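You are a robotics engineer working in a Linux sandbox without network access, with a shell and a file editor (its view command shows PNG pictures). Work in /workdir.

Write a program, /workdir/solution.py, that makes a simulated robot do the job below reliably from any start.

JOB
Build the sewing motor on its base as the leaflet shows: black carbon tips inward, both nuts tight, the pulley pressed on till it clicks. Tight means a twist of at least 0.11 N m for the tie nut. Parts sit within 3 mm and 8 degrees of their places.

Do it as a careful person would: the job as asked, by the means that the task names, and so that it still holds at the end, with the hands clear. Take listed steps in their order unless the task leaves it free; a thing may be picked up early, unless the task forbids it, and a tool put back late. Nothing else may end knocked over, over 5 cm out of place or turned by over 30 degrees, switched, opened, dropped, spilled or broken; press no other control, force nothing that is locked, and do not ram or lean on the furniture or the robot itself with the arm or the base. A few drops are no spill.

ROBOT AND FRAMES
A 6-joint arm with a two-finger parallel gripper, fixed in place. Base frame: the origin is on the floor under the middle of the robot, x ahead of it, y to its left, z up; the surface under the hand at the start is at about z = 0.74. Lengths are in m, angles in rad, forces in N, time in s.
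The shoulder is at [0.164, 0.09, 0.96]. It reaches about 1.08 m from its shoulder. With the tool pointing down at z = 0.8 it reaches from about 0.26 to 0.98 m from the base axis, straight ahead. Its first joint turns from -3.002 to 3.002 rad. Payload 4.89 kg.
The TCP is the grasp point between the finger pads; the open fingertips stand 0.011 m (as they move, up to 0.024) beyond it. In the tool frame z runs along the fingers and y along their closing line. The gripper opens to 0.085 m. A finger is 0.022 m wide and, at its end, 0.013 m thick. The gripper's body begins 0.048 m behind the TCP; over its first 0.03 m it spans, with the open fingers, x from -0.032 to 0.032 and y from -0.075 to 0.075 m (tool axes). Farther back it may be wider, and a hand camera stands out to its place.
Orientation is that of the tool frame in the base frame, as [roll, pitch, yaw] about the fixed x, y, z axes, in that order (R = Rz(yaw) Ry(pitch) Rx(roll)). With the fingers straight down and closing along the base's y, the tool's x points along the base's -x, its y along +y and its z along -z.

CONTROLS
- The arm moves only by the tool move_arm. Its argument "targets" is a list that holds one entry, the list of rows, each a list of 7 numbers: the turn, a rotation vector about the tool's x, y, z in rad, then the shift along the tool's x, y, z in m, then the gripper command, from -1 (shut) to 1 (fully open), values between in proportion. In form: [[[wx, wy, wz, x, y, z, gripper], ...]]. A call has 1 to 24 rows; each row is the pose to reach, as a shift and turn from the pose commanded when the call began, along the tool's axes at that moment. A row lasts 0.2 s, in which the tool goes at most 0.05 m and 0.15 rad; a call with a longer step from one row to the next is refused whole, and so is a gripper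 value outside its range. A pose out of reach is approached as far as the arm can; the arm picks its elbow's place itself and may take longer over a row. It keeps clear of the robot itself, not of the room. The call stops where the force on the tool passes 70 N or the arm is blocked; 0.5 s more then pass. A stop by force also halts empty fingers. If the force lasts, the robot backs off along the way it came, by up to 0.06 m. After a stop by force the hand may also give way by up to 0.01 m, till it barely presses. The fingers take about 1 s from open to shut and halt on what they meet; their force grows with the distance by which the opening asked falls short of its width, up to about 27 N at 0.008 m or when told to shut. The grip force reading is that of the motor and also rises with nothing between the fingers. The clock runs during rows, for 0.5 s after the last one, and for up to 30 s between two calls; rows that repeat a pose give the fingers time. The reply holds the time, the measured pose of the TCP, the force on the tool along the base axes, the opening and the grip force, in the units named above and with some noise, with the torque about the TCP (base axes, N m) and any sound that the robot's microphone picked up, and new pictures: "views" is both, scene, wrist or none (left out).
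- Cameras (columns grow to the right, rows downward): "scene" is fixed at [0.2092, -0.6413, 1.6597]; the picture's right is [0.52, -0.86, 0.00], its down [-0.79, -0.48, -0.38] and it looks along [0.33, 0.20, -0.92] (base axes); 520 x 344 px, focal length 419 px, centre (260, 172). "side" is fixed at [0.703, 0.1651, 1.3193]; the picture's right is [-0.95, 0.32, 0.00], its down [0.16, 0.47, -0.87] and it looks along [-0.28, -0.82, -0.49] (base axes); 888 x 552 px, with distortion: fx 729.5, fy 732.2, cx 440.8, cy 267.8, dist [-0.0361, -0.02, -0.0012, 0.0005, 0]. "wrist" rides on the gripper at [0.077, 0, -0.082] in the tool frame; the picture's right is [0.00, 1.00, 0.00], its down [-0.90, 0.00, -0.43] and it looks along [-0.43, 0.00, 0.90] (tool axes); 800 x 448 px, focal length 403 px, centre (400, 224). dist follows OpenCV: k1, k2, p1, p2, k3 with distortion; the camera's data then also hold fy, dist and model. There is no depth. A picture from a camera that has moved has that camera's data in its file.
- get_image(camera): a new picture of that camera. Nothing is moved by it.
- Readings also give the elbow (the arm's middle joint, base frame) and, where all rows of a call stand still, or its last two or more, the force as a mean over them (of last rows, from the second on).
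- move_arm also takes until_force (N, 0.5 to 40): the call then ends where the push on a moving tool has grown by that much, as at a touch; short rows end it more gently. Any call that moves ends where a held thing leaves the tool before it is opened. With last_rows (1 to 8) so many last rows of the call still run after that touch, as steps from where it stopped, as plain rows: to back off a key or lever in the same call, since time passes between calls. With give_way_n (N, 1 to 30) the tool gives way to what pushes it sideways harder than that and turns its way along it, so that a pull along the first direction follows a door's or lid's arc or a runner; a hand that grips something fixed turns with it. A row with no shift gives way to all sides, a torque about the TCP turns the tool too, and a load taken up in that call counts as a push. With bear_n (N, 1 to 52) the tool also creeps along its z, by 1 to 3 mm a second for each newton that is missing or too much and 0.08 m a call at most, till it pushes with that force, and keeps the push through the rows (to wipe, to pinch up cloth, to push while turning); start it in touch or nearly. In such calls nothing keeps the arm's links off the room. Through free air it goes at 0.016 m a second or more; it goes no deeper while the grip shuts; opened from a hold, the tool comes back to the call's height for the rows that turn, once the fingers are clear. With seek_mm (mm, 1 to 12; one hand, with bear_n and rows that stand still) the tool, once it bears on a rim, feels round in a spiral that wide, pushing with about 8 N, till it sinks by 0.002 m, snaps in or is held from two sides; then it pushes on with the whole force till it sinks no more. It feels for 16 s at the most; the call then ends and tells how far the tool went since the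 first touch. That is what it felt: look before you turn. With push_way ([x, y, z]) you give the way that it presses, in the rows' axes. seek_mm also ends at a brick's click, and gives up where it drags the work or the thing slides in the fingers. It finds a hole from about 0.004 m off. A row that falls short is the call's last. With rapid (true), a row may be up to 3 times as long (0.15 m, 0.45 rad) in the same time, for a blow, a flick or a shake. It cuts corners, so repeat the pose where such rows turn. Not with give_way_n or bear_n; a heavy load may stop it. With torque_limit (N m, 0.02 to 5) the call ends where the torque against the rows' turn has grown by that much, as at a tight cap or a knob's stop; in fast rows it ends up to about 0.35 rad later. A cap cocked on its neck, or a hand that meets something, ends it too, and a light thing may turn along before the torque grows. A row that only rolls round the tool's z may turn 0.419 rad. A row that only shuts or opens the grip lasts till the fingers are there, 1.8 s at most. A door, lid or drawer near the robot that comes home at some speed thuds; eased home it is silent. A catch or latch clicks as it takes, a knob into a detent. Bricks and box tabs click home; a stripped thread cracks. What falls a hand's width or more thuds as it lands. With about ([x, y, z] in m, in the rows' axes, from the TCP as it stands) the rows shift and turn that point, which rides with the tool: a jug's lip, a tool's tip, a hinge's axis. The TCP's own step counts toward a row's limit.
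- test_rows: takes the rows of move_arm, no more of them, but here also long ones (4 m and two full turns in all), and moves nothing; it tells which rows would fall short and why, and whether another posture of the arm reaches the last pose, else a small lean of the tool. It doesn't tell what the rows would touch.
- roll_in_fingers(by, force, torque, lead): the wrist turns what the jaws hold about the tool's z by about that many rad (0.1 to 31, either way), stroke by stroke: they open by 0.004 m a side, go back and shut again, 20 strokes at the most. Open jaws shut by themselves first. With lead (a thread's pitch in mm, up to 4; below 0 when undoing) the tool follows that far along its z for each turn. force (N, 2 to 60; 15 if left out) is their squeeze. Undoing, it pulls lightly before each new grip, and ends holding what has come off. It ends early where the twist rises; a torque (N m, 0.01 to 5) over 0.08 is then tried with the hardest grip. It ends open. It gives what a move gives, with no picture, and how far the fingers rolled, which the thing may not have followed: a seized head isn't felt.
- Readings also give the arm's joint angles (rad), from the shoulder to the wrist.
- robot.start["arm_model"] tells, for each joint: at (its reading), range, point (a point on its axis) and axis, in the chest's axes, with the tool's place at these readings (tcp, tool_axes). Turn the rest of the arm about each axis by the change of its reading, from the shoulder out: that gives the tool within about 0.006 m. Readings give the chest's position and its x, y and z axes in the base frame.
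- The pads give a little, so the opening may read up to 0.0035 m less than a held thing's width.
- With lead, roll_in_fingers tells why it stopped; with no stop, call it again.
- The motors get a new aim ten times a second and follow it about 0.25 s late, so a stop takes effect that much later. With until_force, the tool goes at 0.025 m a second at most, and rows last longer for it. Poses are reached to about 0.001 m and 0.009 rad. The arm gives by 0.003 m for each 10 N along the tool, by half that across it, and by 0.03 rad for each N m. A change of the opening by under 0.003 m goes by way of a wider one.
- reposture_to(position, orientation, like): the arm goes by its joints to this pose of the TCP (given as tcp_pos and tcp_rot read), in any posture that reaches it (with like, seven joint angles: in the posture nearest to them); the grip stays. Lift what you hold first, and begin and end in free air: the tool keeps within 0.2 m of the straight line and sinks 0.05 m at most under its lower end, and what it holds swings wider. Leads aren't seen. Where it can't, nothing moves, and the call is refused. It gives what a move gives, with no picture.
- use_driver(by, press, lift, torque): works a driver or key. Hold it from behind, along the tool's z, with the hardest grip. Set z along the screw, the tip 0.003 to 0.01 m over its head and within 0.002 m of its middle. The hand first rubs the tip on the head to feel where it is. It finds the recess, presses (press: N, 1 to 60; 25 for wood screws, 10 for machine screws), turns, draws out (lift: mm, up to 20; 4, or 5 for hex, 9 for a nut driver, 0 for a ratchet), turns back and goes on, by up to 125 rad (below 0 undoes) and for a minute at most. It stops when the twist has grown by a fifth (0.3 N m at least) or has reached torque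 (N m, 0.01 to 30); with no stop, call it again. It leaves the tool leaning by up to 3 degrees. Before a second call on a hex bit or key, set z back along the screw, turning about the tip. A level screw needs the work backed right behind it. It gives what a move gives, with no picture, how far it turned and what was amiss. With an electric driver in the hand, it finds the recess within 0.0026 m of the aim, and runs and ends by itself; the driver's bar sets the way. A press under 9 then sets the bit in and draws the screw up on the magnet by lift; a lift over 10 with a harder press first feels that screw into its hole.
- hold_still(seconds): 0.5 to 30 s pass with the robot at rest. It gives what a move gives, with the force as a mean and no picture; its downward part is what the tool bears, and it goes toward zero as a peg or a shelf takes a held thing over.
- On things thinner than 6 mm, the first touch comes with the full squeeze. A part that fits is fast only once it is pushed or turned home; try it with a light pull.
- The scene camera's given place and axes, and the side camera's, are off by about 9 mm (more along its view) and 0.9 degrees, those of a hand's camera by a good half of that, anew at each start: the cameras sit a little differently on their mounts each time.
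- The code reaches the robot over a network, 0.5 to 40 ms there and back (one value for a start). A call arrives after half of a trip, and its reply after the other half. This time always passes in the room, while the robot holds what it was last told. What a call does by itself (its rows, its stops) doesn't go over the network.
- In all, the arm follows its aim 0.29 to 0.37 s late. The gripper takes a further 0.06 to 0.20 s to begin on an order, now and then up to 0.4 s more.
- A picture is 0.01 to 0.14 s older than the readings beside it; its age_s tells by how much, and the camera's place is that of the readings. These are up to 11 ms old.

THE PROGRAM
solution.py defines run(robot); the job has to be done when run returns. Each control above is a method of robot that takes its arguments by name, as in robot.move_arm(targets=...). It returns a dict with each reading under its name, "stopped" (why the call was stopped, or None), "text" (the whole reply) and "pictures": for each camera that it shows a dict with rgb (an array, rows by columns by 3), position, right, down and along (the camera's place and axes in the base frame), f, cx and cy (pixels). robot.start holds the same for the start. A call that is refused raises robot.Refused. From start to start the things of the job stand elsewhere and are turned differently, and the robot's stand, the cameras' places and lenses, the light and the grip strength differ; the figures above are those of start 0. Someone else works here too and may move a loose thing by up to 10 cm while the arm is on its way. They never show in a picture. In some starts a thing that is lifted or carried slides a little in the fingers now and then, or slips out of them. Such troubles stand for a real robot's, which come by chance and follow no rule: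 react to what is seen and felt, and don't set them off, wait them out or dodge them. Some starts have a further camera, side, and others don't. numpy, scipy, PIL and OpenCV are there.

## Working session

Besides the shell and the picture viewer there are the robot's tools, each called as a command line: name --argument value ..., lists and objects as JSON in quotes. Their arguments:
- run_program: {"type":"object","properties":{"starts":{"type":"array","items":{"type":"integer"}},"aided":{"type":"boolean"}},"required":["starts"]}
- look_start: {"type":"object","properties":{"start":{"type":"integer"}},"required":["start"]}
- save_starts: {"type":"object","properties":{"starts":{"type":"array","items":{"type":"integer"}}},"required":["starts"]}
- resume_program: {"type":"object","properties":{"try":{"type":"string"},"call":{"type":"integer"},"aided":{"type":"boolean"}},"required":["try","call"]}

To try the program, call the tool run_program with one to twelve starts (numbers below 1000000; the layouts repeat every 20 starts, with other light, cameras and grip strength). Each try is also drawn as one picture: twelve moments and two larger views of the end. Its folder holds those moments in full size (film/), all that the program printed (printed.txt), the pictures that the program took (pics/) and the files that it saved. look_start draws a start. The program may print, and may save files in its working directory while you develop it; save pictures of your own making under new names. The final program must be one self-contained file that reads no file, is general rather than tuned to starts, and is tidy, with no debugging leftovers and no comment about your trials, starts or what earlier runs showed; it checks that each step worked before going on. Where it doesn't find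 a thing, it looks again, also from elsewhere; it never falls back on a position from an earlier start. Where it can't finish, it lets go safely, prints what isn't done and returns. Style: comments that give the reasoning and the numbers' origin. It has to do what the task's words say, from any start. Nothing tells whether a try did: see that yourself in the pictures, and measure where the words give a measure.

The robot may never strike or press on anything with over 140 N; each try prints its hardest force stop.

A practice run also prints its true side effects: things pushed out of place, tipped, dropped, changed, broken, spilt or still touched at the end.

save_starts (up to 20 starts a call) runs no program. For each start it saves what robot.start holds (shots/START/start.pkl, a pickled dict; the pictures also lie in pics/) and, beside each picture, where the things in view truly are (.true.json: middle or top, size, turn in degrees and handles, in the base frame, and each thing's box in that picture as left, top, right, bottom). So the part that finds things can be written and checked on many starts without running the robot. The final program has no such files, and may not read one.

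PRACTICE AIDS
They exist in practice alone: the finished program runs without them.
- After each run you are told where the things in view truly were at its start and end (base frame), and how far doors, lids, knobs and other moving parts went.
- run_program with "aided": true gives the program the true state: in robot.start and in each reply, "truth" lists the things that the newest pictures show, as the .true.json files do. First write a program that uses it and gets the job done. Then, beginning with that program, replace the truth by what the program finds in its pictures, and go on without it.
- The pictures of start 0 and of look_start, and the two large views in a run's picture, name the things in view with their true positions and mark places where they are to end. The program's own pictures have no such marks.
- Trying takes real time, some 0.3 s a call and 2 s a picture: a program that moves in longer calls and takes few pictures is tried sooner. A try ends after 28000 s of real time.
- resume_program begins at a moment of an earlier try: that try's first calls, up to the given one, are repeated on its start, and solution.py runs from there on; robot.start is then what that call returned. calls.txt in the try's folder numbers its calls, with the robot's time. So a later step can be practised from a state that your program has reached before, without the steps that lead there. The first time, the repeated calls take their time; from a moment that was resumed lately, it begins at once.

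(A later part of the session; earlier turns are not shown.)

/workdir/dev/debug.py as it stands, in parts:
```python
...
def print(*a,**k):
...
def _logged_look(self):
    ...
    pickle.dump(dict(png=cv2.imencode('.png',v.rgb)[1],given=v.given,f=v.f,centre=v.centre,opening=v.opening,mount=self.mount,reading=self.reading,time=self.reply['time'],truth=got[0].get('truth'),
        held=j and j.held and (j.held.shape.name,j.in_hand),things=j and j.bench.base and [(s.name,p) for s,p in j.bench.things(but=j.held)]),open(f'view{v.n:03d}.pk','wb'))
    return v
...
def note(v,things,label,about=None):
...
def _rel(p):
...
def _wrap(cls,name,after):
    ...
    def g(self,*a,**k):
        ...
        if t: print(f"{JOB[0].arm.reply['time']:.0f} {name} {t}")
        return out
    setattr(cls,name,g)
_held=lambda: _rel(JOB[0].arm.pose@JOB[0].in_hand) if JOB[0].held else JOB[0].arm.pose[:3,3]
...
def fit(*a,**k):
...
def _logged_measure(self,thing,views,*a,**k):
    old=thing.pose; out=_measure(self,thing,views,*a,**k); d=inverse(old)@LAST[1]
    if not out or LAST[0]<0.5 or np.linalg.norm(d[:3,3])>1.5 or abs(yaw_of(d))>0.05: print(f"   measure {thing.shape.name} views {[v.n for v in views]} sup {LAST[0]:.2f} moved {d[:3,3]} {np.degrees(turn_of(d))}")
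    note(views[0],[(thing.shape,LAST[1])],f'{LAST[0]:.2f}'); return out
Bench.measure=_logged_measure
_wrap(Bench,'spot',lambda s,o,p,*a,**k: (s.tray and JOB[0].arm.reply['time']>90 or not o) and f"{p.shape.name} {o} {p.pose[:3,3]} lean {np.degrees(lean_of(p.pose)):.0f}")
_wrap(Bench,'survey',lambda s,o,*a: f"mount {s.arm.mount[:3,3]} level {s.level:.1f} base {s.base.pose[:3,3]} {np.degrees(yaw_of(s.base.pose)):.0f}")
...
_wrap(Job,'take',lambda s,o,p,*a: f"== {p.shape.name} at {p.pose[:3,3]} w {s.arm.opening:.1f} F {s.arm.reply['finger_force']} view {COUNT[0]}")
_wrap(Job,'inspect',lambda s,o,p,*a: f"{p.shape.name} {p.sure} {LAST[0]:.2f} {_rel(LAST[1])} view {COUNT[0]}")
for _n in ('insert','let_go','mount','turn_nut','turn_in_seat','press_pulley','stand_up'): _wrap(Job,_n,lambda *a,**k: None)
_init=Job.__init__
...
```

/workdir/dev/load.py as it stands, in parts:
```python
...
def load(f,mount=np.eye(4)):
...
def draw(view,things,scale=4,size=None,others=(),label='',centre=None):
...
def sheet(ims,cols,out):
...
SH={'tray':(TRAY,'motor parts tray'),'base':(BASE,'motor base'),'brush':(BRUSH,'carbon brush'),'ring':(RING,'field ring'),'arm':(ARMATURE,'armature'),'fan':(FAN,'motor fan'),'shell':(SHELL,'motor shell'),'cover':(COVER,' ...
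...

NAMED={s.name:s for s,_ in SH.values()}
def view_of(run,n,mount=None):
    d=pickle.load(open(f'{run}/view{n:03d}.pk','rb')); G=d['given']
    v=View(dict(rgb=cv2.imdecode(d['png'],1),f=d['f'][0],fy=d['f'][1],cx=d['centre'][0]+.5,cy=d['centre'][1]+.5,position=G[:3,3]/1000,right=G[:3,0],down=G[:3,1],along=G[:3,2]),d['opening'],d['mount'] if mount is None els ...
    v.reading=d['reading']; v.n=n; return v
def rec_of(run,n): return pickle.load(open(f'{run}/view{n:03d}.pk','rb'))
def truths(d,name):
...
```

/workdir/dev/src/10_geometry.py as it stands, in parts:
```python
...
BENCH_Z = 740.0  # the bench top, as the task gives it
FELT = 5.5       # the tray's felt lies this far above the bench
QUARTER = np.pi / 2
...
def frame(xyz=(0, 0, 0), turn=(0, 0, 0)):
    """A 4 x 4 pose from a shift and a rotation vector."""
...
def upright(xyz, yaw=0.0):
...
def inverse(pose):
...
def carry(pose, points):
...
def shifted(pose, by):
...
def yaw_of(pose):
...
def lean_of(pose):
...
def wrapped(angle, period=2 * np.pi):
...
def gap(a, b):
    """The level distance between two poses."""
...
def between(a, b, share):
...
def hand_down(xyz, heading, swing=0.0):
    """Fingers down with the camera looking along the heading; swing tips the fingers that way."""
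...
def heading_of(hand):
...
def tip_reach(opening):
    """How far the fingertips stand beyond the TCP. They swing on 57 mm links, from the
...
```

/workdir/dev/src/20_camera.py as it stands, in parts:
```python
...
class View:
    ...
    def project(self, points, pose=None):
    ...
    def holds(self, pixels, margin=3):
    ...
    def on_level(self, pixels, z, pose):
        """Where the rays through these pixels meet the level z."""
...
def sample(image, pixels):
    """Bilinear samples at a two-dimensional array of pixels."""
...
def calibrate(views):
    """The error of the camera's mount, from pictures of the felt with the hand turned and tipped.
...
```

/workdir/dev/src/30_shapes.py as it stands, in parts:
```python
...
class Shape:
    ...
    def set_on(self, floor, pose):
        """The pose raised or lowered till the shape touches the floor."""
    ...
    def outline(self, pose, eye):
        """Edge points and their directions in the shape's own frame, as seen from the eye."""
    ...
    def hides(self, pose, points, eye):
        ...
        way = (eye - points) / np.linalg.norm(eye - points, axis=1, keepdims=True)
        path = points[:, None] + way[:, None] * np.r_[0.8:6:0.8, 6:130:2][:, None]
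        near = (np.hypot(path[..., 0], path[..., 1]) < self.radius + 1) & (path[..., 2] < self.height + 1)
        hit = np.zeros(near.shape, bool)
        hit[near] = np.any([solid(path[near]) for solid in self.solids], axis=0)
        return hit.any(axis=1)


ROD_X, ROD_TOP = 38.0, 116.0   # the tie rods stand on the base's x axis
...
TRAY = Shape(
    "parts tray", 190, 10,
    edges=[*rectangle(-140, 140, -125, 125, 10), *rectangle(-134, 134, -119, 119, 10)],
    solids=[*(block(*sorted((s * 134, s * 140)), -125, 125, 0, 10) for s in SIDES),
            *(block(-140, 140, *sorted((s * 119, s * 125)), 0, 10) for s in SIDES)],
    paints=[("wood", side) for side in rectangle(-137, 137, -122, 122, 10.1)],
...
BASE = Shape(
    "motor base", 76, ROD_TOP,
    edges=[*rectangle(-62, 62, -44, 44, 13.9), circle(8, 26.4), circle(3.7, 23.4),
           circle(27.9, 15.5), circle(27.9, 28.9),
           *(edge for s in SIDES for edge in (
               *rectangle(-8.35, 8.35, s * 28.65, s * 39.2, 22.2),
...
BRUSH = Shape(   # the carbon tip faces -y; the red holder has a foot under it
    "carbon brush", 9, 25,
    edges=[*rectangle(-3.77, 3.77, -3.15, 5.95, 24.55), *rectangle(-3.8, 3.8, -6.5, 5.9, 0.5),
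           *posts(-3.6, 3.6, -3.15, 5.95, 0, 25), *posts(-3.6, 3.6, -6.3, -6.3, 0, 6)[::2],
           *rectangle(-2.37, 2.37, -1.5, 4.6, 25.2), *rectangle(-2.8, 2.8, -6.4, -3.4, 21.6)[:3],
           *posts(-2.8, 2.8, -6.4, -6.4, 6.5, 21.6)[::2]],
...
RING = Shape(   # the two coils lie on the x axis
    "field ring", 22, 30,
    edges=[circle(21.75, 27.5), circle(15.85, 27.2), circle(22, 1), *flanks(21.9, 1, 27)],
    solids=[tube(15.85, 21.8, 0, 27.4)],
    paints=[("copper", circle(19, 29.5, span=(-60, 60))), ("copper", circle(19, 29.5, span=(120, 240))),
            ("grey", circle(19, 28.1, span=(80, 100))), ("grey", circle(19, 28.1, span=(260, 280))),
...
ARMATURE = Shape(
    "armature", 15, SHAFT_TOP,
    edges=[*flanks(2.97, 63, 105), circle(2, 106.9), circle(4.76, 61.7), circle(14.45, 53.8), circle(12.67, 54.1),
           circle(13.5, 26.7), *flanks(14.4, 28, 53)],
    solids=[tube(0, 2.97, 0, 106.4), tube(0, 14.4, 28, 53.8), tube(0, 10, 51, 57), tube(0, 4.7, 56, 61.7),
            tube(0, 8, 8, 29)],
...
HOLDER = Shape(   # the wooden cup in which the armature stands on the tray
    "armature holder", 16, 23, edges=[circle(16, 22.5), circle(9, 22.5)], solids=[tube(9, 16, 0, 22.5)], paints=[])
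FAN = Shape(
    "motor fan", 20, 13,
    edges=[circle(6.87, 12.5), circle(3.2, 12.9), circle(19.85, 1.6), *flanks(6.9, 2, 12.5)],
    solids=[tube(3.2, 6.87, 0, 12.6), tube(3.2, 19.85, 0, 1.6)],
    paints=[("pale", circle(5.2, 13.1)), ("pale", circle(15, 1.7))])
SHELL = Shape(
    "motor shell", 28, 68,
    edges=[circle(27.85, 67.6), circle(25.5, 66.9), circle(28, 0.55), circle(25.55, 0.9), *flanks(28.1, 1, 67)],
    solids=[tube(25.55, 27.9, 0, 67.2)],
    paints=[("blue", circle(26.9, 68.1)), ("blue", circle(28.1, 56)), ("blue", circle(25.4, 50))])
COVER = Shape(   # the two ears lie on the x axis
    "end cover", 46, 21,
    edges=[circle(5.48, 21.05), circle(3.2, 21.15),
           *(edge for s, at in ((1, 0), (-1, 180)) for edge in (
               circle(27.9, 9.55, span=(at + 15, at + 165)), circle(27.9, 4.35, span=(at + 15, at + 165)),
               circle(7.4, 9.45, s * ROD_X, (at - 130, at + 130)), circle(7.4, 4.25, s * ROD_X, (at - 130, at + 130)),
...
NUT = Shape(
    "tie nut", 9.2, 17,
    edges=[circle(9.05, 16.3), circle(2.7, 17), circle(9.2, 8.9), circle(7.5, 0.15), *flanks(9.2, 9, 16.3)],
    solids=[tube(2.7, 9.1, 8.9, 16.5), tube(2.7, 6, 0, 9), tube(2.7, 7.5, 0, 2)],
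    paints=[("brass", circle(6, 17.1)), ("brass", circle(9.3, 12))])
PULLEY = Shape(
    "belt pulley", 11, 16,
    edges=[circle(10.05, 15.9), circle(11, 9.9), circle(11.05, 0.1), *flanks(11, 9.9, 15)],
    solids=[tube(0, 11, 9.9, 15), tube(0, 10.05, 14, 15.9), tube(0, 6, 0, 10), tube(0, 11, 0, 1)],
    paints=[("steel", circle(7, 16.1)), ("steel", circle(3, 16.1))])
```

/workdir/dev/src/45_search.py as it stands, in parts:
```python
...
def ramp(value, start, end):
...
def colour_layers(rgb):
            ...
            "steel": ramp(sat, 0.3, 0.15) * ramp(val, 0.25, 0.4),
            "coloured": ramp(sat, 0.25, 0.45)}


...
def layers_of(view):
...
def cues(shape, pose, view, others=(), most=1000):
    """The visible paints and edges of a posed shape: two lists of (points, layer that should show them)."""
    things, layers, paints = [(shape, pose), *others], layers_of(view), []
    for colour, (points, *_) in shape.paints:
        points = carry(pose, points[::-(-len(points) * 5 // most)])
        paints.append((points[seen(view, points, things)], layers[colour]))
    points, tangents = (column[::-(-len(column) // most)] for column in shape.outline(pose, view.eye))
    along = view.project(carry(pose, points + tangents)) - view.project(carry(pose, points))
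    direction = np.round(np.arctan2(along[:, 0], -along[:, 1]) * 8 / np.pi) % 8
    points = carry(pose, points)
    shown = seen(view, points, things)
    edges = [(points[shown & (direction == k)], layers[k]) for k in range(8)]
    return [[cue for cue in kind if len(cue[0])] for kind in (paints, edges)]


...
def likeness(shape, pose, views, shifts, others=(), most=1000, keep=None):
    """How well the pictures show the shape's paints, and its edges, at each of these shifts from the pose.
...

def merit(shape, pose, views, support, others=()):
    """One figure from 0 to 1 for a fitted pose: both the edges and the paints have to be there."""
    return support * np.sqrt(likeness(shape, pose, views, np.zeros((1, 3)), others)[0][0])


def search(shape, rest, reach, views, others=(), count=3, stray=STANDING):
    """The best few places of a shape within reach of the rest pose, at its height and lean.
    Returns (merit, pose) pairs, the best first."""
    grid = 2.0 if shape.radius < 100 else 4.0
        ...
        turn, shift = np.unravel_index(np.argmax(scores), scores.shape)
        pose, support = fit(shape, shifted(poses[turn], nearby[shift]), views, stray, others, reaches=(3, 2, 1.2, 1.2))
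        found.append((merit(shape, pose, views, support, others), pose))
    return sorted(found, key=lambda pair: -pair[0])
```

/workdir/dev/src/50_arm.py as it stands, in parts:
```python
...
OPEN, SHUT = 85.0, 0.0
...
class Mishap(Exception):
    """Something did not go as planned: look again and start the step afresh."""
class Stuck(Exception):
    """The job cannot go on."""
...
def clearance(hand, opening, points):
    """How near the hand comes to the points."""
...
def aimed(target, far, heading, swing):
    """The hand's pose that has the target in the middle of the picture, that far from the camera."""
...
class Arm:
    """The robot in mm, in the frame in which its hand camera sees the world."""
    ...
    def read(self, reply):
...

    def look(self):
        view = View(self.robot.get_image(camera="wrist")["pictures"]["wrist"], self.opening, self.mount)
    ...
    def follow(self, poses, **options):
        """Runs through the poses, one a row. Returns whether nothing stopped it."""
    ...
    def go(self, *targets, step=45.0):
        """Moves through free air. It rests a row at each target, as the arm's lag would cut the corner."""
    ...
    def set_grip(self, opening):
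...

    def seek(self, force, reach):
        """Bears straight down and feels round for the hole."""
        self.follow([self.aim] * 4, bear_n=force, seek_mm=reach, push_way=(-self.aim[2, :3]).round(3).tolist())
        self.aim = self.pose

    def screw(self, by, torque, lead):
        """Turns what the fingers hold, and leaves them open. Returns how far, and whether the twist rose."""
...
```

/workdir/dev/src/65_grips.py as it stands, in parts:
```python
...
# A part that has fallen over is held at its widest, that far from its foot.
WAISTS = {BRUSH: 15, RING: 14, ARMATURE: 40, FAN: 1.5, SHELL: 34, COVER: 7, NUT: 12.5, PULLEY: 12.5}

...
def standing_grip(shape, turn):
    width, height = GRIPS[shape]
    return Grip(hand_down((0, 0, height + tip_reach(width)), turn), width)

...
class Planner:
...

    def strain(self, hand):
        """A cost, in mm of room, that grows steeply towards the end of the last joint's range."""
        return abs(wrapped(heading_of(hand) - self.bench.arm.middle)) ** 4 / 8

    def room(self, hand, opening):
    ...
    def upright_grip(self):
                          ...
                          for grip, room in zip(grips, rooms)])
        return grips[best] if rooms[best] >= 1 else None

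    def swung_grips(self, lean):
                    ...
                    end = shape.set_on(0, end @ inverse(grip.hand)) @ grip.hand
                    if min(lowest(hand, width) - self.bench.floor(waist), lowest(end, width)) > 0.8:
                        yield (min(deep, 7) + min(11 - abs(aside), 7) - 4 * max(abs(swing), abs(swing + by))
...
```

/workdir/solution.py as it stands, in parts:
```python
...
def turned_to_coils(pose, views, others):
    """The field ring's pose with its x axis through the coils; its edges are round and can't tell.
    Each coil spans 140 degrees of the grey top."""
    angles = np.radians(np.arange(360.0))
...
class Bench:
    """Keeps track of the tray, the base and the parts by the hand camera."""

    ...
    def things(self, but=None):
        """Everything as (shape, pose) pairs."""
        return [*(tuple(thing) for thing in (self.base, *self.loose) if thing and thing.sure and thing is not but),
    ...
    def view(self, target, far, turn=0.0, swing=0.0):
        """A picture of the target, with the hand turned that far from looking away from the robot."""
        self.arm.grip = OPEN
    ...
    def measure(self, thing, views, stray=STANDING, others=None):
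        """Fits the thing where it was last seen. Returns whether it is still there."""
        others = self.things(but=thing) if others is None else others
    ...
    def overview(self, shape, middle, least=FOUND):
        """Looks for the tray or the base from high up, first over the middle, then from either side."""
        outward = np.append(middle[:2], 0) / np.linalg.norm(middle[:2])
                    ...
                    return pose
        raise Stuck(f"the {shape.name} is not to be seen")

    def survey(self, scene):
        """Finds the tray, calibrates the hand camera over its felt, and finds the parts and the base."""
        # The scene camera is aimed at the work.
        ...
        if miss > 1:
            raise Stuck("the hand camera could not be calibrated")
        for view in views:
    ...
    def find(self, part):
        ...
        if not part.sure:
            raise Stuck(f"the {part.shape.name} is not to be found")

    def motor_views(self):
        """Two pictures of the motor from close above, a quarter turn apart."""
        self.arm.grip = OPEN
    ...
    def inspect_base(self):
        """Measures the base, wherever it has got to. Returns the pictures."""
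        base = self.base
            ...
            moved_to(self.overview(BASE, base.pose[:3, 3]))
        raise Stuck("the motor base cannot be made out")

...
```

```bash
cd /workdir && python - <<'EOF'
def sub(path,old,new,count=1):
    s=open(path).read(); assert s.count(old)>=1,(path,old[:60]); open(path,'w').write(s.replace(old,new,count))
sub('dev/src/65_grips.py','''    return Grip(hand_down((0, 0, height + tip_reach(width)), turn), width)''','''    middle = shape.points[:, 1].min() + np.ptp(shape.points[:, 1]) / 2
    return Grip(hand_down((0, middle, height + tip_reach(width)), turn), width)''')
s=open('dev/src/45_search.py').read().rstrip()+'''


def settle(shape, pose, views, others=()):
    """Tilts and shifts a roughly placed shape, which may lean on anything, to where the pictures
    show it. Returns its merit and pose."""
    ways = np.array(list(itertools.product((0, -1, 1), repeat=3)))
    grid = np.mgrid[-3:4, -3:4, -4:5].reshape(3, -1).T
    for tilt, step in ((0.25, 2.0), (0.12, 1.2), (0.06, 0.6)):
        middle = frame(shape.middle(pose))
        poses = [middle @ frame(turn=tilt * way) @ inverse(middle) @ pose for way in ways]
        scores = np.array([np.prod(likeness(shape, tilted, views, step * grid, others, most=150), axis=0) for tilted in poses])
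        way, shift = np.unravel_index(np.argmax(scores), scores.shape)
        pose = shifted(poses[way], step * grid[shift])
    return rated(shape, pose, views, LOOSE, others)


'''
s=s.replace('''def merit(shape, pose, views, support, others=()):
    """One figure from 0 to 1 for a fitted pose: both the edges and the paints have to be there."""
    return support * np.sqrt(likeness(shape, pose, views, np.zeros((1, 3)), others)[0][0])
''','''def rated(shape, guess, views, stray, others=()):
    """Fits a close guess. Returns its merit from 0 to 1, for which both the edges and the paints
    have to be there, and its pose."""
    pose, support = fit(shape, guess, views, stray, others, reaches=(3, 2, 1.2, 1.2))
    return support * np.sqrt(likeness(shape, pose, views, np.zeros((1, 3)), others)[0][0]), pose


def best_of(found):
    return max(found, key=lambda pair: pair[0], default=(0, None))
''')
s=s.replace('''        pose, support = fit(shape, shifted(poses[turn], nearby[shift]), views, stray, others, reaches=(3, 2, 1.2, 1.2))
        found.append((merit(shape, pose, views, support, others), pose))
    return sorted(found, key=lambda pair: -pair[0])''','''        found.append(rated(shape, shifted(poses[turn], nearby[shift]), views, STANDING, others))
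    return found''').replace('count=3, stray=STANDING):','count=3):').replace('Returns (merit, pose) pairs, the best first.','Returns (merit, pose) pairs.')
open('dev/src/45_search.py','w').write(s)
EOF
cat > dev/src/60_bench.py <<'EOF'
# ---------------------------------------------------------------- what stands where

TRAVEL = 140.0  # things are carried this high above the bench: the finished motor is 132 mm tall
FOUND = 0.38    # a thing that is there has a merit of 0.45 or more; clutter reaches 0.3
THERE = 0.33    # likewise for the support of a fit: 0.45 or more, and 0.25 at most on bare felt

# The ways a fallen part can come to rest: its lean and its roll about its own axis, in degrees.
RESTS = {BRUSH: [(90, 0), (90, 90), (90, 180), (90, 270), (180, 0)], RING: [(90, 0), (180, 0)], ARMATURE: [(90, 0)],
         FAN: [(140, 0), (180, 0)], SHELL: [(90, 0)], COVER: [(155, 90), (180, 0)],
         NUT: [(90, 0), (180, 0)], PULLEY: [(90, 0), (180, 0)]}


class Thing:
    def __init__(self, shape, pose):
        self.shape, self.pose = shape, pose
        self.sure = True  # false once it may have moved unseen

    def __iter__(self):
        return iter((self.shape, self.pose))

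    @property
    def middle(self):
        return self.shape.middle(self.pose)


def turned_to_coils(pose, views, others):
    """The field ring's pose with its x axis through the coils; its edges are round and can't tell.
    Each coil spans 140 degrees of the grey top."""
    angles = np.radians(np.arange(360.0))
    rings = carry(pose, np.array([np.column_stack([radius * np.cos(angles), radius * np.sin(angles), 0 * angles + 28.3])
                                  for radius in (17.5, 19, 20.5)]))
    copper = sum((sample(layers_of(view)["coloured"], view.project(rings)).mean(axis=0) - 0.5) * seen(view, rings[1], others)
                 for view in views)
    turns = np.radians(np.arange(-90.0, 90))
    coils = ramp(np.abs(wrapped(angles - turns[:, None], np.pi)), *np.radians([84, 56]))
    return pose @ upright((0, 0, 0), turns[np.argmax(coils @ copper)])


class Bench:
    """Keeps track of the tray, the base and the parts by the hand camera."""

    def __init__(self, arm):
        self.arm = arm
        self.level = BENCH_Z
        self.tray = self.base = self.holder = None
        self.loose = []  # parts that are not yet mounted
        self.built = []  # (shape, pose on the base)

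    def things(self, but=None):
        """Everything as (shape, pose) pairs."""
        things = (self.tray, self.holder, self.base, *self.loose)
        return [*(tuple(thing) for thing in things if thing and thing.sure and thing is not but),
                *((shape, self.base.pose @ seat) for shape, seat in self.built)]

    def floor(self, point):
        """The height of the felt or the bench under the point."""
        return self.level + FELT * np.all(np.abs(carry(inverse(self.tray.pose), point)[:2]) < (137, 122))

    def lifted(self, hand, hang=25.0):
        """The hand's pose raised till what hangs that far below the TCP is clear of everything."""
        return shifted(hand, (0, 0, max(0, self.level + TRAVEL + hang - hand[2, 3])))

    def travel(self, target, hang=25.0):
        """Up, across and down to the target."""
        self.arm.go(self.lifted(self.arm.aim, hang), self.lifted(target, hang), target)

    def view(self, target, far, turn=0.0, swing=0.0):
        """A picture of the target, with the hand turned that far from looking away from the robot."""
        self.arm.grip = OPEN
        self.travel(aimed(target, far, np.arctan2(target[1], target[0]) + turn, swing))
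        return self.arm.look()

    def views_round(self, target, close=False):
        """Pictures of the target from three sides; with close, from as near as the other things allow."""
        points = np.vstack([carry(pose, shape.body) for shape, pose in self.things()])
        turns = (-1.5, 0, 1.5) if wrapped(heading_of(self.arm.aim) - self.arm.middle) < 0 else (1.5, 0, -1.5)
        views = []
        for turn in turns:
            heading = np.arctan2(target[1], target[0]) + turn
            near = [far for far in (180, 210, 240) if close and clearance(aimed(target, far, heading, 0), OPEN, points) > 20]
            views.append(self.view(target, min(near, default=280), turn))
        return views

    def measure(self, thing, views, others=None):
        """Fits the thing where it was last seen. Returns whether it is still there."""
        others = self.things(but=thing) if others is None else others
        pose, support = fit(thing.shape, thing.pose, views, STANDING, others)
        if thing.shape is RING and lean_of(pose) < 0.5:
            pose = turned_to_coils(pose, views, others)
        if support > THERE:
            thing.pose = pose
        return support > THERE

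    def check(self, views):
        """Marks the loose parts that should show in the pictures and don't. Returns whether all is as known."""
        for part in self.loose:
            others = self.things(but=part)
            showing_it = [view for view in views if seen(view, carry(part.pose, part.shape.points), others).mean() > 0.8]
            if part.sure and showing_it:
                now = Thing(*part)
                part.sure = self.measure(now, showing_it, others) and gap(now.pose, part.pose) < 4
        return all(part.sure for part in self.loose)

    def overview(self, shape, middle, least=FOUND):
        """Looks for the tray or the base from high up, first over the middle, then from either side."""
        outward = np.append(middle[:2], 0) / np.linalg.norm(middle[:2])
        for aside, turn in ((0, 0), (0, 1.3), (-200, 0), (200, 0), (0, -1.3)):
            target = middle + aside * np.cross((0, 0, 1), outward)
            view = self.view(target, 500, turn, -0.2)
            merit, pose = best_of(search(shape, upright((*target[:2], self.level)), 300, [view], count=2))
            if merit > least:
                return pose
        raise Stuck(f"the {shape.name} is not to be seen")

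    def survey(self, scene):
        """Finds the tray, calibrates the hand camera over its felt, and finds the parts and the base."""
        # The scene camera is aimed at the work.
        eye, along = 1000 * np.array(scene["position"]), np.array(scene["along"])
        work = eye + along * (self.level - eye[2]) / along[2]
        # Before the calibration, the long edges of the tray only match in part.
        middle = self.overview(TRAY, work, least=0.25)[:3, 3]
        base = self.overview(BASE, work)
        views = [self.view(middle, far, turn, swing) for far, turn, swing in
                 ((280, 1.3, -0.3), (300, 1.3, 0.3), (340, 0, -0.2), (270, 0, 0.2), (300, -1.3, 0.3), (280, -1.3, -0.3))]
        self.arm.mount, self.level, miss = calibrate(views)
        if miss > 1:
            raise Stuck("the hand camera could not be calibrated")
        for view in views:
            view.pose = view.given @ self.arm.mount
        _, tray = best_of(search(TRAY, upright((*middle[:2], self.level)), 30, views[2:4], count=1))
        # The tray's y axis is made to point away from the robot, towards the leaflet.
        self.tray = Thing(TRAY, tray @ upright((0, 0, 0), np.pi * (tray[:2, 1] @ middle[:2] < 0)))
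        for shape in (COVER, SHELL, RING, ARMATURE, FAN, PULLEY, NUT, NUT, BRUSH, BRUSH):
            part = Thing(shape, shifted(self.tray.pose, (0, 0, FELT)))
            merit, pose = best_of(search(shape, part.pose, 180, views[1:4], self.things()))
            part.sure = merit > FOUND
            if part.sure:
                part.pose = pose
                self.measure(part, views)
            self.loose.append(part)
        self.base = Thing(BASE, upright((*base[:2, 3], self.level), yaw_of(base)))
        self.base.sure = False
        self.inspect_base()
        self.find_missing()
        self.holder = Thing(HOLDER, next(part.pose for part in self.loose if part.shape is ARMATURE))

    def spot(self, part, middle, reach, views):
        """Searches the pictures round that point for the part, however it lies. Returns its merit and pose."""
        shape, others, floor = part.shape, self.things(but=part), self.floor(middle)
        found = []
        for lean, roll in [(0, 0), *RESTS[shape]]:
            rest = frame(turn=(0, np.radians(lean), 0)) @ upright((0, 0, 0), np.radians(roll))
            rest = shape.set_on(floor, shifted(rest, middle - shape.middle(rest)))
            # The armature is long enough to come to lie across other things.
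            for rise in (0, 9, 18) if shape is ARMATURE and lean else (0,):
                found += search(shape, shifted(rest, (0, 0, rise)), reach, views, others, count=2 if reach > 20 else 1)
        found.sort(key=lambda pair: -pair[0])
        if found and found[0][0] > 0.5 and lean_of(found[0][1]) < 0.01:
            return found[0]
        # It may lean on something, or sit askew in the motor. Standing squarely is likelier,
        # and a free fit always gains a little.
        starts = [part.pose, *(pose for _, pose in found[:3])]
        return best_of([*found, *((merit - 0.05, pose) for merit, pose in (settle(shape, start, views, others) for start in starts))])

    def places_to_search(self, part):
        """Where the part was last, and then the whole tray and the bench round the motor."""
        yield part.middle
        spots = carry(self.tray.pose, np.array([(x, y, FELT) for x in (0, -150, 150) for y in (-70, 70)]))
        yield from sorted([*spots, self.base.pose[:3, 3]], key=lambda spot: np.linalg.norm(spot - part.middle))

    def find(self, part):
        """Looks for a part that was dropped or moved, first widely, then from close by."""
        for middle in self.places_to_search(part):
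            middle[2] = min(middle[2], self.level + 30)
            views = self.views_round(middle)
            merit, pose = self.spot(part, middle, 150, views)
            if merit < 0.6 * FOUND:
                continue
            self.check(views)
            guess = Thing(part.shape, pose)
            views = self.views_round(guess.middle, close=True)
            merit, pose = self.spot(guess, guess.middle, 16, views)
            if merit > FOUND:
                part.pose, part.sure = pose, True
                self.measure(part, views)
                return
        raise Stuck(f"the {part.shape.name} is not to be found")

    def find_missing(self):
        if not self.base.sure:
            self.inspect_base()
        for part in 2 * self.loose:  # looking for one may show that another has gone
            if not part.sure:
                self.find(part)

    def motor_views(self):
        """Two pictures of the motor from close above, a quarter turn apart."""
        self.arm.grip = OPEN
        yaw = yaw_of(self.base.pose)
        headings = sorted((yaw + k * QUARTER for k in range(4)), key=lambda h: abs(wrapped(h - self.arm.middle)))[:3]
        views = []
        for heading in sorted(headings, key=lambda h: abs(wrapped(h - heading_of(self.arm.aim))))[:2]:
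            self.travel(self.lifted(hand_down(self.base.pose[:3, 3], heading)))
            views.append(self.arm.look())
        return views

    def inspect_base(self):
        """Measures the base, wherever it has got to. Returns the pictures."""
        base = self.base

        def moved_to(pose):
            # The base looks the same after half a turn, but what is mounted on it stays on its side.
            base.pose = pose @ upright((0, 0, 0), np.pi * (pose[:3, 0] @ base.pose[:3, 0] < 0))

        for _ in range(3):
            views = self.motor_views()
            if not base.sure:
                for _, pose in search(BASE, base.pose, 16, views, count=1):
                    moved_to(pose)
            base.sure = self.measure(base, views)
            if base.sure:
                return views
            moved_to(self.overview(BASE, base.pose[:3, 3]))
        raise Stuck("the motor base cannot be made out")


EOF
cat > dev/src/70_job.py <<'EOF'
# ---------------------------------------------------------------- the job

# The leaflet's steps: each part's seat on the base, and the height at which its foot can first meet something.
NUT_START, NUT_HOME, PITCH = 108.3, 103.1, 0.8  # the tie rods' thread
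STEPS = [(BRUSH, upright((0, 15.1, 20.3)), 34), (BRUSH, upright((0, -15.1, 20.3), np.pi), 34),
         (RING, upright((0, 0, 48.6)), 53), (ARMATURE, upright((0, 0, 20.4)), 79),
         (FAN, upright((0, 0, 82.5)), 128), (SHELL, upright((0, 0, 29.4)), 128), (COVER, upright((0, 0, 93.3)), 128),
         (NUT, upright((ROD_X, 0, NUT_START)), 117), (NUT, upright((-ROD_X, 0, NUT_START)), 117),
         (PULLEY, upright((0, 0, 116)), 128)]

TIGHT = 0.18  # N m: the task asks for 0.11, and the wrist reads the twist to about 0.03


class Job:
    def __init__(self, robot):
        self.arm = Arm(robot)
        self.bench = Bench(self.arm)
        # The part in the fingers, the grip on it, its pose in the hand, and where it was taken from.
        self.held = self.grip = self.in_hand = self.origin = None

    def holding(self):
        """The held part's pose; raises Mishap if the fingers have lost it."""
        if self.arm.opening < self.grip.width - 4:
            part, self.held = self.held, None
            part.sure = False
            raise Mishap(f"the {part.shape.name} has left the fingers")
        return self.arm.pose @ self.in_hand

    def take(self, part, grip):
        arm, bench, shape = self.arm, self.bench, part.shape
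        hand = part.pose @ grip.hand
        depth = carry(part.pose, shape.body)[:, 2].max() - lowest(hand, grip.width)
        arm.grip = grip.opening
        # Someone may have moved things: look from high up, and again from just above the part.
        bench.travel(bench.lifted(shifted(hand, (0, 0, depth + 10))))
        if not bench.check([arm.look()]):
            raise Mishap("something is not where it was")
        arm.go(shifted(hand, (0, 0, depth + 10)))
        # One slanted picture can't improve on the three that found a fallen part.
        part.sure = bench.measure(part if lean_of(hand) > 3.1 else Thing(*part), [arm.look()], bench.things(but=part))
        if not part.sure:
            raise Mishap(f"the {shape.name} is not where it was")
        hand, part.sure = part.pose @ grip.hand, False
        arm.go(shifted(hand, (0, 0, depth + 4)))
        if arm.feel(hand, 4, 4):
            if arm.pose[2, 3] > hand[2, 3] + 2:
                raise Mishap("the fingers met something")
            arm.go(shifted(arm.pose, (0, 0, 0.7)))
        arm.set_grip(SHUT)
        if abs(arm.opening - grip.width) > 2.5:
            raise Mishap(f"the fingers did not close on the {shape.name}")
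        self.held, self.grip, self.origin = part, grip, part.pose
        # The fingers centre the part between them.
        self.in_hand = inverse(arm.pose) @ part.pose
        self.in_hand[1, 3] -= (self.in_hand @ grip.hand)[1, 3]

    def carry_to(self, pose):
        """Up, across and down, till the held part has that pose."""
        hand = pose @ inverse(self.in_hand)
        hang = max(hand[2, 3] - carry(pose, self.held.shape.body)[:, 2].min(), 25)
        self.arm.go(self.bench.lifted(self.arm.aim, hang))
        self.holding()
        self.bench.travel(hand, hang)
        self.held.pose = self.holding()

    def lower(self, goal):
        """Feels down till the held part is at the goal, and round for the hole where it is caught
        on a rim. Returns whether it went in."""
        arm, shape = self.arm, self.held.shape

        def over():
            return self.holding()[2, 3] - goal[2, 3]

        # Harder than this, a push on its rim tips the wide ring in the fingers.
        step = 1 if shape is RING else 2
        arm.feel_down(over() + 5, 3, step)
        if 1.2 < over() < 4.5 or shape is RING:
            arm.coax(lambda: over() < 1.2)
        for reach in (2, 3):
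            if over() > 4.5 and shape is not RING:
                arm.seek(10, reach)
                arm.feel_down(over() + 5, 3, step)
        # A part that has slid down in the fingers is home a few mm early.
        return over() < 4.5

    def let_go(self):
        """Opens the fingers just enough and lifts them clear."""
        arm, part = self.arm, self.held
        part.pose = self.holding()
        arm.set_grip(self.grip.width + (4 if part.shape is BRUSH and lean_of(arm.aim) > 3.1 else 10))
        self.held = None
        depth = carry(part.pose, part.shape.body)[:, 2].max() - lowest(arm.aim, self.grip.width)
        arm.go(shifted(arm.aim, (0, 0, depth + 10)), step=10)

    def set_down(self, pose):
        """Puts the held part down in that pose: on the felt, or the armature into its holder."""
        into_holder = self.held.shape is ARMATURE and lean_of(pose) < 0.2
        self.carry_to(shifted(pose, (0, 0, 30 if into_holder else 10)))
        if into_holder:
            self.lower(pose)
        else:
            self.arm.feel_down(25, 2, 1.5)
        self.let_go()

    def aligned(self, seat, height):
        """The held part's pose at that height over its seat. Where two headings fit, it takes the
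        one that spares the wrist."""
        goal = self.bench.base.pose @ shifted(seat, (0, 0, height - seat[2, 3]))

        def cost(pose):
            heading = heading_of(pose @ inverse(self.in_hand))
            return self.arm.strain(heading) + abs(wrapped(heading - heading_of(self.arm.aim)))
        return min((goal @ upright((0, 0, 0), turn) for turn in ([0] if self.held.shape is BRUSH else [0, np.pi])), key=cost)

    def hand_over(self, seat, height):
        return self.aligned(seat, height) @ inverse(self.in_hand)

    def sight(self):
        """Checks the hold on the part, and the base's place under it."""
        bench, view = self.bench, self.arm.look()
        pose = self.holding()
        if self.held.shape is RING:
            pose = turned_to_coils(pose, [view], bench.things())
            self.in_hand = inverse(self.arm.pose) @ pose
        bench.base.sure = bench.measure(bench.base, [view], [*bench.things(but=bench.base), (self.held.shape, pose)])
        if not bench.base.sure:
            raise Mishap("the base is not where it was")

    def insert(self, seat, entry):
        """Brings the held part into its seat, by eye and then by feel."""
        arm = self.arm
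        for _ in range(3):
            self.carry_to(self.aligned(seat, TRAVEL))
            self.sight()
            if entry + 30 < TRAVEL:
                arm.go(self.hand_over(seat, TRAVEL))
                if arm.feel(self.hand_over(seat, entry + 6), 4, 5):
                    raise Mishap("the way down is not free")
                self.sight()
            arm.go(self.hand_over(seat, entry + 5))
            if self.lower(self.bench.base.pose @ seat):
                return
        raise Mishap(f"the {self.held.shape.name} does not go in")

    def seated(self, part, seat):
        """Whether the part, as last measured, is in its seat, whichever way it is turned."""
        off = inverse(self.bench.base.pose @ seat) @ part.pose
        return np.linalg.norm(part.shape.middle(off) - part.shape.middle(np.eye(4))) < 2.3 and lean_of(off) < 0.09

    def inspect(self, part, seat):
        """Measures a part that was just let go of in the motor. Returns whether it sits right."""
        bench, shape = self.bench, part.shape
        part.sure = True
        views = bench.inspect_base()
        goal, others = bench.base.pose @ seat, bench.things(but=part)
        guesses = [shifted(goal, (0, 0, rise)) for rise in (0, 3.5, 7)]
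        if shape is RING:
            guesses = [turned_to_coils(guess, views, others) for guess in guesses]
        if shape is BRUSH:
            guesses.append(goal @ upright((0, 0, 0), np.pi))
        # Caught on a rim is rarer than seated, and needs a clearly better fit to be believed.
        found = [rated(shape, guess, views, (2, 2, 3, 0.03, 0.03, 0.1), others) for guess in guesses]
        merit, part.pose = best_of((merit + 0.05 * self.seated(Thing(shape, pose), seat), pose) for merit, pose in found)
        part.sure = merit > FOUND and self.seated(part, seat)
        if shape is RING:
            part.pose = turned_to_coils(part.pose, views, others)
        return part.sure and self.turned_right(part, seat)

    def turned_right(self, part, seat):
        # The rails hold a brush square, so only its carbon's side is in question.
        turn = wrapped(yaw_of(part.pose) - yaw_of(self.bench.base.pose @ seat), part.shape.period or 1e-9)
        return abs(turn) < (0.3 if part.shape is BRUSH else 0.08)

    def recover(self):
        """Gets the hand empty and clear after a mishap; what it holds goes back where it was."""
        try:
            if self.held:
                self.set_down(self.origin)
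        except Mishap as mishap:
            print(mishap)
        self.held = None
        if self.arm.grip == SHUT:
            self.arm.set_grip(self.arm.opening + 10)
        self.arm.go(self.bench.lifted(self.arm.aim))

    def mount(self, shape, seat, entry):
        """One step of the leaflet, begun afresh after each mishap."""
        bench = self.bench
        part = next(part for part in bench.loose if part.shape is shape)
        for _ in range(10):
            try:
                bench.find_missing()
                in_seat = self.seated(part, seat)
                if in_seat and self.turned_right(part, seat):
                    break
                planner = Planner(bench, part)
                grip = planner.upright_grip()
                if grip is None:
                    grip, pose = planner.move()
                    self.take(part, grip)
                    self.set_down(pose)
                    continue
                self.take(part, grip)
                if in_seat and shape is RING:
                    self.sight()
                    self.arm.go(self.hand_over(seat, seat[2, 3] + 0.7), step=5)
                else:
                    self.insert(seat, entry)
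                self.let_go()
                if self.inspect(part, seat):
                    break
            except Mishap as mishap:
                print(mishap)
                self.recover()
        else:
            raise Stuck(f"the {shape.name} would not go into its place")
        bench.loose.remove(part)
        bench.built.append((shape, seat))

    def turn_nut(self, index, by):
        """Screws one of the mounted nuts on. Returns how far it turned, and whether it is tight."""
        arm, bench = self.arm, self.bench
        seat = bench.built[index][1]

        def hand():
            return min((bench.base.pose @ seat @ standing_grip(NUT, turn).hand for turn in (0, np.pi)),
                       key=lambda pose: abs(wrapped(heading_of(pose) - heading_of(arm.aim))))
        arm.grip = GRIPS[NUT][0] + 10
        bench.travel(shifted(hand(), (0, 0, 25)), 0)
        if not bench.measure(bench.base, [arm.look()]):
            bench.inspect_base()
        arm.go(shifted(hand(), (0, 0, 14)))
        arm.feel(hand(), 4, 4)
        turned, tight = arm.screw(by, TIGHT, PITCH)
        arm.go(shifted(arm.aim, (0, 0, 20)))
        height = max(seat[2, 3] - PITCH * turned / (2 * np.pi), NUT_HOME + 1)
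        bench.built[index] = NUT, upright((*seat[:2, 3], height))
        return turned, tight

    def tighten_nuts(self):
        """Runs the nuts down in turn: one tightened alone tips the cover up under the other."""
        nuts = [index for index, (shape, _) in enumerate(self.bench.built) if shape is NUT]
        settled = False
        for index in nuts * 8:
            turned, tight = self.turn_nut(index, 16)
            if settled and tight and turned < 0.5:
                return
            settled = tight

    def press_pulley(self):
        arm, bench = self.arm, self.bench
        arm.grip = SHUT
        bench.travel(bench.lifted(hand_down(bench.base.pose[:3, 3], heading_of(arm.aim))))
        arm.feel_down(20)
        for force in (25, 35, 40):
            if not arm.clicked:
                arm.feel_down(15, force, 1)

    def build(self):
        self.bench.survey(self.arm.reply["pictures"]["scene"])
        for shape, seat, entry in STEPS:
            if shape is PULLEY:
                self.tighten_nuts()
                self.arm.clicked = False
            self.mount(shape, seat, entry)
        self.press_pulley()


def run(robot):
    job = Job(robot)
    try:
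        job.build()
    except Stuck as trouble:
        print(trouble)
    job.recover()
EOF
python - <<'EOF'
def sub(path,old,new,count=1):
    s=open(path).read(); assert s.count(old)>=1,(path,old[:60]); open(path,'w').write(s.replace(old,new,count))
p='/workdir/dev/src/65_grips.py'
sub(p,'''    def strain(self, hand):
        """A cost, in mm of room, that grows steeply towards the end of the last joint's range."""
        return abs(wrapped(heading_of(hand) - self.bench.arm.middle)) ** 4 / 8
''','''    def strain(self, hand):
        return self.bench.arm.strain(heading_of(hand))
''')
sub(p,'''        return grips[best] if rooms[best] >= 1 else None
''','''        if rooms[best] < 1:
            return None
        if self.shape.period is None:
            # A round part counts as turned the way it is gripped, so that it goes in with the
            # fingers clear of the tie rods.
            turn = upright((0, 0, 0), heading_of(grips[best].hand))
            self.part.pose, grips[best].hand = pose @ turn, inverse(turn) @ grips[best].hand
        return grips[best]
''')
p='/workdir/dev/src/50_arm.py'
sub(p,'''    def look(self):''','''    def strain(self, heading):
        """A cost that grows steeply towards the end of the last joint's range."""
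        return abs(wrapped(heading - self.middle)) ** 4 / 8

    def look(self):''')
sub(p,'''    def screw(self''','''    def coax(self, sunk):
        """A gentler seek: bears with 3 N and tries spots up to 2 mm round till sunk() holds."""
        middle = self.aim[:3, 3].copy()
        for k in range(12):
            if sunk():
                return
            spot = middle + 0.6 * np.sqrt(k + 1) * np.array([np.cos(2.4 * k), np.sin(2.4 * k), 0])
            target = shifted(self.aim, (spot - self.aim[:3, 3]) * (1, 1, 0))
            self.follow([between(self.aim, target, 0.5), *[target] * 4], bear_n=3, push_way=self.way_down())
            self.aim[2, 3] = self.pose[2, 3] - 1

    def screw(self''')
sub(p,'''push_way=(-self.aim[2, :3]).round(3).tolist())''','''push_way=self.way_down())''')
sub(p,'''    def seek(self''','''    def way_down(self):
        return (-self.aim[2, :3]).round(3).tolist()

    def seek(self''')
p='/workdir/dev/debug.py'
s=open(p).read()
s=s.replace("held=j and j.held","balance=v.balance,held=j and j.held")
s=s.replace('''_wrap(Bench,'spot',lambda s,o,p,*a,**k: (s.tray and JOB[0].arm.reply['time']>90 or not o) and f"{p.shape.name} {o} {p.pose[:3,3]} lean {np.degrees(lean_of(p.pose)):.0f}")''',
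'''def _spot(s,o,p,m,r,views):
    if o[1] is None: return f"{p.shape.name} none"
    note(views[1],[(p.shape,o[1])],f'{o[0]:.2f}'); return f"{p.shape.name} r{r} views {views[0].n}-{views[-1].n} merit {o[0]:.2f} mid {p.shape.middle(o[1])} lean {np.degrees(lean_of(o[1])):.0f}"
_wrap(Bench,'spot',_spot)
_wrap(Arm,'coax',lambda s,o,*a,**k: f"{_held()} F {s.reply['wrist_force']}")
_wrap(Planner,'move',lambda s,o: f"{s.shape.name} lean {np.degrees(lean_of(s.part.pose)):.0f} -> {np.degrees(lean_of(o[1])):.0f} swing {180-np.degrees(lean_of(s.part.pose@o[0].hand)):.0f} w {o[0].width:.1f} to {carry(inverse(s.bench.tray.pose),s.shape.middle(o[1]))}")
_best=best_of; BEST=[0]
def best_of(found):
    out=_best(found); BEST[0]=out[0]; return out''')
s=s.replace('''f"{p.shape.name} {p.sure} {LAST[0]:.2f} {_rel(LAST[1])} view {COUNT[0]}")''','''f"{p.shape.name} {o} {BEST[0]:.2f} {_rel(p.pose)} view {COUNT[0]}")''')
s=s.replace("'turn_in_seat','press_pulley','stand_up'","'set_down','carry_to','press_pulley'")
s=s.replace("if not out or LAST[0]<0.5 or np.linalg.norm(d[:3,3])>1.5 or abs(yaw_of(d))>0.05","if not out or LAST[0]<0.42 or np.linalg.norm(d[:3,3])>2.5")
s=s.replace("    note(views[0],[(thing.shape,LAST[1])],f'{LAST[0]:.2f}'); return out","    return out")
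open(p,'w').write(s)
sub('/workdir/dev/load.py',"v.reading=d['reading'];","v.reading=d['reading']; v.balance=d.get('balance',np.ones(3));")
sub('/workdir/dev/load.py',"NAMED={s.name:s for s,_ in SH.values()}","NAMED={s.name:s for s,_ in SH.values()}|{HOLDER.name:HOLDER}")
EOF
cat > dev/t_spot.py <<'EOF'
exec(open('dev/load.py').read())
for f in sorted(glob.glob('/workdir/dev/src/[5-7]*.py')): exec(compile(open(f).read(),f,'exec'))
class FakeArm:
    middle=-0.9; strain=Arm.strain
def bench_of(run,n):
    d=rec_of(run,n); b=Bench(FakeArm()); th=[(NAMED[a],p) for a,p in d['things']]
    b.base=Thing(*next(t for t in th if t[0] is BASE)); b.level=b.base.pose[2,3]
    tray=[p for s,p in th if s is TRAY]
    if not tray:
        T=truths(rec_of(run,5),'motor parts tray')[0]; p=upright((*(1000*np.array(T['centre'][:2])),b.level),np.radians(T['yaw'])); tray=[p@upright((0,0,0),np.pi*(p[:2,1]@p[:2,3]<0))]
    b.tray=Thing(TRAY,tray[0]); b.holder=next((Thing(*t) for t in th if t[0] is HOLDER),None)
    b.loose=[Thing(*t) for t in th if t[0] not in (BASE,TRAY,HOLDER)]
    return b
if __name__=='__main__':
  for run,ns,shape,z in (('runs/013_start5',(77,78,79),NUT,750),('runs/013_start12',(30,31),RING,800)):
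    b=bench_of(run,ns[0]); V=[view_of(run,n) for n in ns]; mid=V[0].on_level(V[0].centre[None],750,V[0].pose)[0]
    part=Thing(shape,upright(mid))
    if shape is RING: part=next(t for t in b.loose if t.shape is RING); mid=part.middle
    t=time.time(); m,p=b.spot(part,mid,150,V); print(m,shape.middle(p),np.degrees(lean_of(p)),time.time()-t); part.pose=p
    t=time.time(); g,q=Planner(b,part).move(); print(np.degrees(lean_of(q)),180-np.degrees(lean_of(p@g.hand)),g.width,carry(inverse(b.tray.pose),shape.middle(q)),time.time()-t)
    sheet([draw(v,[(shape,p)],size=300) for v in V],3,f'v/{shape.name[:3]}.png')
EOF
python dev/t_spot.py
```

```text
0.5709059729860075 [ 303.35 -557.61  753.72] 180.0 19.32146692276001
179.99999914622634 1.1111111111112848 18.386346727272027 [-45.  15.  14.] 2.639019727706909
0.4682363424997547 [ 580.36 -395.62  801.31] 21.23510262521813 29.69822883605957
2.4148365394514667e-06 11.705772928695922 43.99991635796516 [-60.  -75.   19.5] 0.5312368869781494
```

```bash
cd /workdir && cat > dev/sub.py <<'EOF'
def sub(path,old,new,count=1):
    path=path if path.startswith('/') else '/workdir/dev/'+path
    s=open(path).read(); assert s.count(old)>=1,(path,old[:70]); open(path,'w').write(s.replace(old,new,count))
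EOF
python - <<'EOF'
exec(open('/workdir/dev/sub.py').read())
sub('src/30_shapes.py','''        path = points[:, None] + way[:, None] * np.r_[0.8:6:0.8, 6:130:2][:, None]
        near = (np.hypot(path[..., 0], path[..., 1]) < self.radius + 1) & (path[..., 2] < self.height + 1)
        hit = np.zeros(near.shape, bool)
        hit[near] = np.any([solid(path[near]) for solid in self.solids], axis=0)
        return hit.any(axis=1)
''','''        # Only the lines that pass near the shape are followed step by step.
        miss = np.linalg.norm(np.cross(points - (0, 0, self.height / 2), way), axis=1)
        hidden = (miss < np.hypot(self.radius, self.height / 2) + 1) & ((points[:, 2] < self.height) | (way[:, 2] < 0))
        if hidden.any():
            path = points[hidden, None] + way[hidden, None] * np.r_[0.8:6:0.8, 6:130:2][:, None]
            hit = (np.hypot(path[..., 0], path[..., 1]) < self.radius + 1) & (path[..., 2] < self.height + 1)
            near = path[hit]
            hit[hit.copy()] = np.any([solid(near) for solid in self.solids], axis=0)
            hidden[hidden.copy()] = hit.any(axis=1)
        return hidden
''')
sub('src/45_search.py','''    things, layers, paints = [(shape, pose), *others], layers_of(view), []
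    for colour, (points, *_) in shape.paints:
        points = carry(pose, points[::-(-len(points) * 5 // most)])
        paints.append((points[seen(view, points, things)], layers[colour]))
    points, tangents = (column[::-(-len(column) // most)] for column in shape.outline(pose, view.eye))
    along = view.project(carry(pose, points + tangents)) - view.project(carry(pose, points))
    direction = np.round(np.arctan2(along[:, 0], -along[:, 1]) * 8 / np.pi) % 8
    points = carry(pose, points)
    shown = seen(view, points, things)
    edges = [(points[shown & (direction == k)], layers[k]) for k in range(8)]
    return [[cue for cue in kind if len(cue[0])] for kind in (paints, edges)]
''','''    layers = layers_of(view)
    spots = [carry(pose, points[::-(-len(points) * 5 // most)]) for _, (points, *_) in shape.paints]
    points, tangents = (column[::-(-len(column) // most)] for column in shape.outline(pose, view.eye))
    along = view.project(carry(pose, points + tangents)) - view.project(carry(pose, points))
    direction = np.round(np.arctan2(along[:, 0], -along[:, 1]) * 8 / np.pi) % 8
    points = carry(pose, points)
    *spots_shown, shown = np.split(seen(view, np.vstack([*spots, points]), [(shape, pose), *others]),
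                                   np.cumsum([len(spot) for spot in spots]))
    paints = [(spot[keep], layers[colour]) for spot, keep, (colour, _) in zip(spots, spots_shown, shape.paints)]
    edges = [(points[shown & (direction == k)], layers[k]) for k in range(8)]
    return [[cue for cue in kind if len(cue[0])] for kind in (paints, edges)]
''')
sub('src/65_grips.py','BRUSH: 15, RING: 14','BRUSH: 18, RING: 14')
sub('src/65_grips.py','PULLEY: 12.5}','PULLEY: 11.5}')
sub('src/65_grips.py','''                    if min(lowest(hand, width) - self.bench.floor(waist), lowest(end, width)) > 0.8:''','''                    # To stand, the part has to reach the felt before a finger does; on its side it may drop a little.
                    if lowest(hand, width) > self.bench.floor(waist) + 0.8 and lowest(end, width) > (-7 if lean else 0.8):''')
sub('src/70_job.py','''            self.arm.feel_down(25, 2, 1.5)
''','''            self.arm.feel_down(25, 2, 1.5)
            self.arm.go(shifted(self.arm.pose, (0, 0, 0.5)))
''')
EOF
python dev/t_spot.py
cat > dev/x4.py <<'EOF'

def _lay(self,part,goal):
    bench=self.bench; pl=Planner(bench,part)
    plans=sorted(pl.swung_grips(goal),key=lambda p:-p[0])
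    free=[p for p in plans[:400] if pl.room(part.pose@p[1].hand,p[1].opening)>1]
    if part.shape is BRUSH and self.want_w: free=[p for p in free if abs(p[1].width-self.want_w)<2] or free
    for _,grip,swing in free[:5]:
        pose=pl.place(grip,swing)
        if pose is not None: break
    else: print('NO PLAN',part.shape.name,len(plans),len(free)); return False
    print('LAY',part.shape.name,np.degrees(goal),'w',round(grip.width,1),'end swing',round(np.degrees(swing)))
    self.take(part,grip); self.set_down(pose); self.arm.go(bench.lifted(self.arm.aim))
    est=part.pose.copy(); print('  est mid',part.middle,'lean',round(np.degrees(lean_of(est))))
    V=bench.views_round(part.middle.copy(),close=True); note(V[0],[(part.shape,est)],'est')
    m,p=bench.spot(part,part.middle,20,V)
    if m>0.3: part.pose=p
    part.sure=True; return True
def _stand(self,part):
    for k in range(4):
        try:
            self.bench.find_missing(); pl=Planner(self.bench,part)
            if pl.upright_grip() is not None: print('STANDS',part.shape.name); return
            grip,pose=pl.move(); self.take(part,grip); self.set_down(pose)
        except Mishap as m: self.recover()
def _build(self):
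    bench=self.bench; bench.survey(self.arm.reply["pictures"]["scene"])
    P=lambda s,i=0:[p for p in bench.loose if p.shape is s][i]
    for shape,i,goals,self.want_w in PLAN(self):
        part=P(shape,i)
        try:
            if all(self._lay(part,np.radians(g)) for g in goals): pass
            self._stand(part)
        except (Stuck,Mishap) as e: print('GAVE UP',e); self.held=None; self.recover(); part.sure=True
Job._lay=_lay; Job._stand=_stand; Job.build=_build
EOF
python - <<'EOF'
import pickle
for k in range(20):
    s=pickle.load(open(f'/workdir/shots/{k}/start.pkl','rb')); print(k,s['tcp_pos'],end=' | ')
EOF
```

```text
0.5709059729860075 [ 303.35 -557.61  753.72] 180.0 7.136576175689697
90.0 47.99999999181031 18.386346727272027 [-45.    45.    14.69] 0.764655351638794
0.4682363424997547 [ 580.36 -395.62  801.31] 21.23510262521813 8.261930704116821
2.4148365394514667e-06 11.705772928695922 43.99991635796516 [-60.  -75.   19.5] 0.48543715476989746
0 [0.4745, -0.2738, 0.9967] | 1 [0.3536, -0.4243, 1.078] | 2 [0.264, -0.407, 0.9934] | 3 [0.1168, -0.5425, 1.0203] | 4 [0.5557, -0.0736, 1.0717] | 5 [-0.0259, -0.5599, 1.0714] | 6 [0.2164, -0.5556, 1.0375] | 7 [0.172, -0.5332, 1.0524] | 8 [0.3308, -0.5183, 0.9926] | 9 [0.4218, -0.2197, 1.0865] | 10 [0.5512, -0.1775, 1.0013] | 11 [0.3466, -0.3742, 0.9852] | 12 [-0.0103, -0.5224, 1.0342] | 13 [0.4354, -0.0737, 1.0723] | 14 [0.6177, -0.1354, 1.0162] | 15 [0.1362, -0.452, 1.0533] | 16 [0.3451, -0.4129, 1.0014] | 17 [0.1102, -0.482, 1.0891] | 18 [0.4073, -0.1482, 1.0931] | 19 [0.4906, -0.0786, 1.0004] | 
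```

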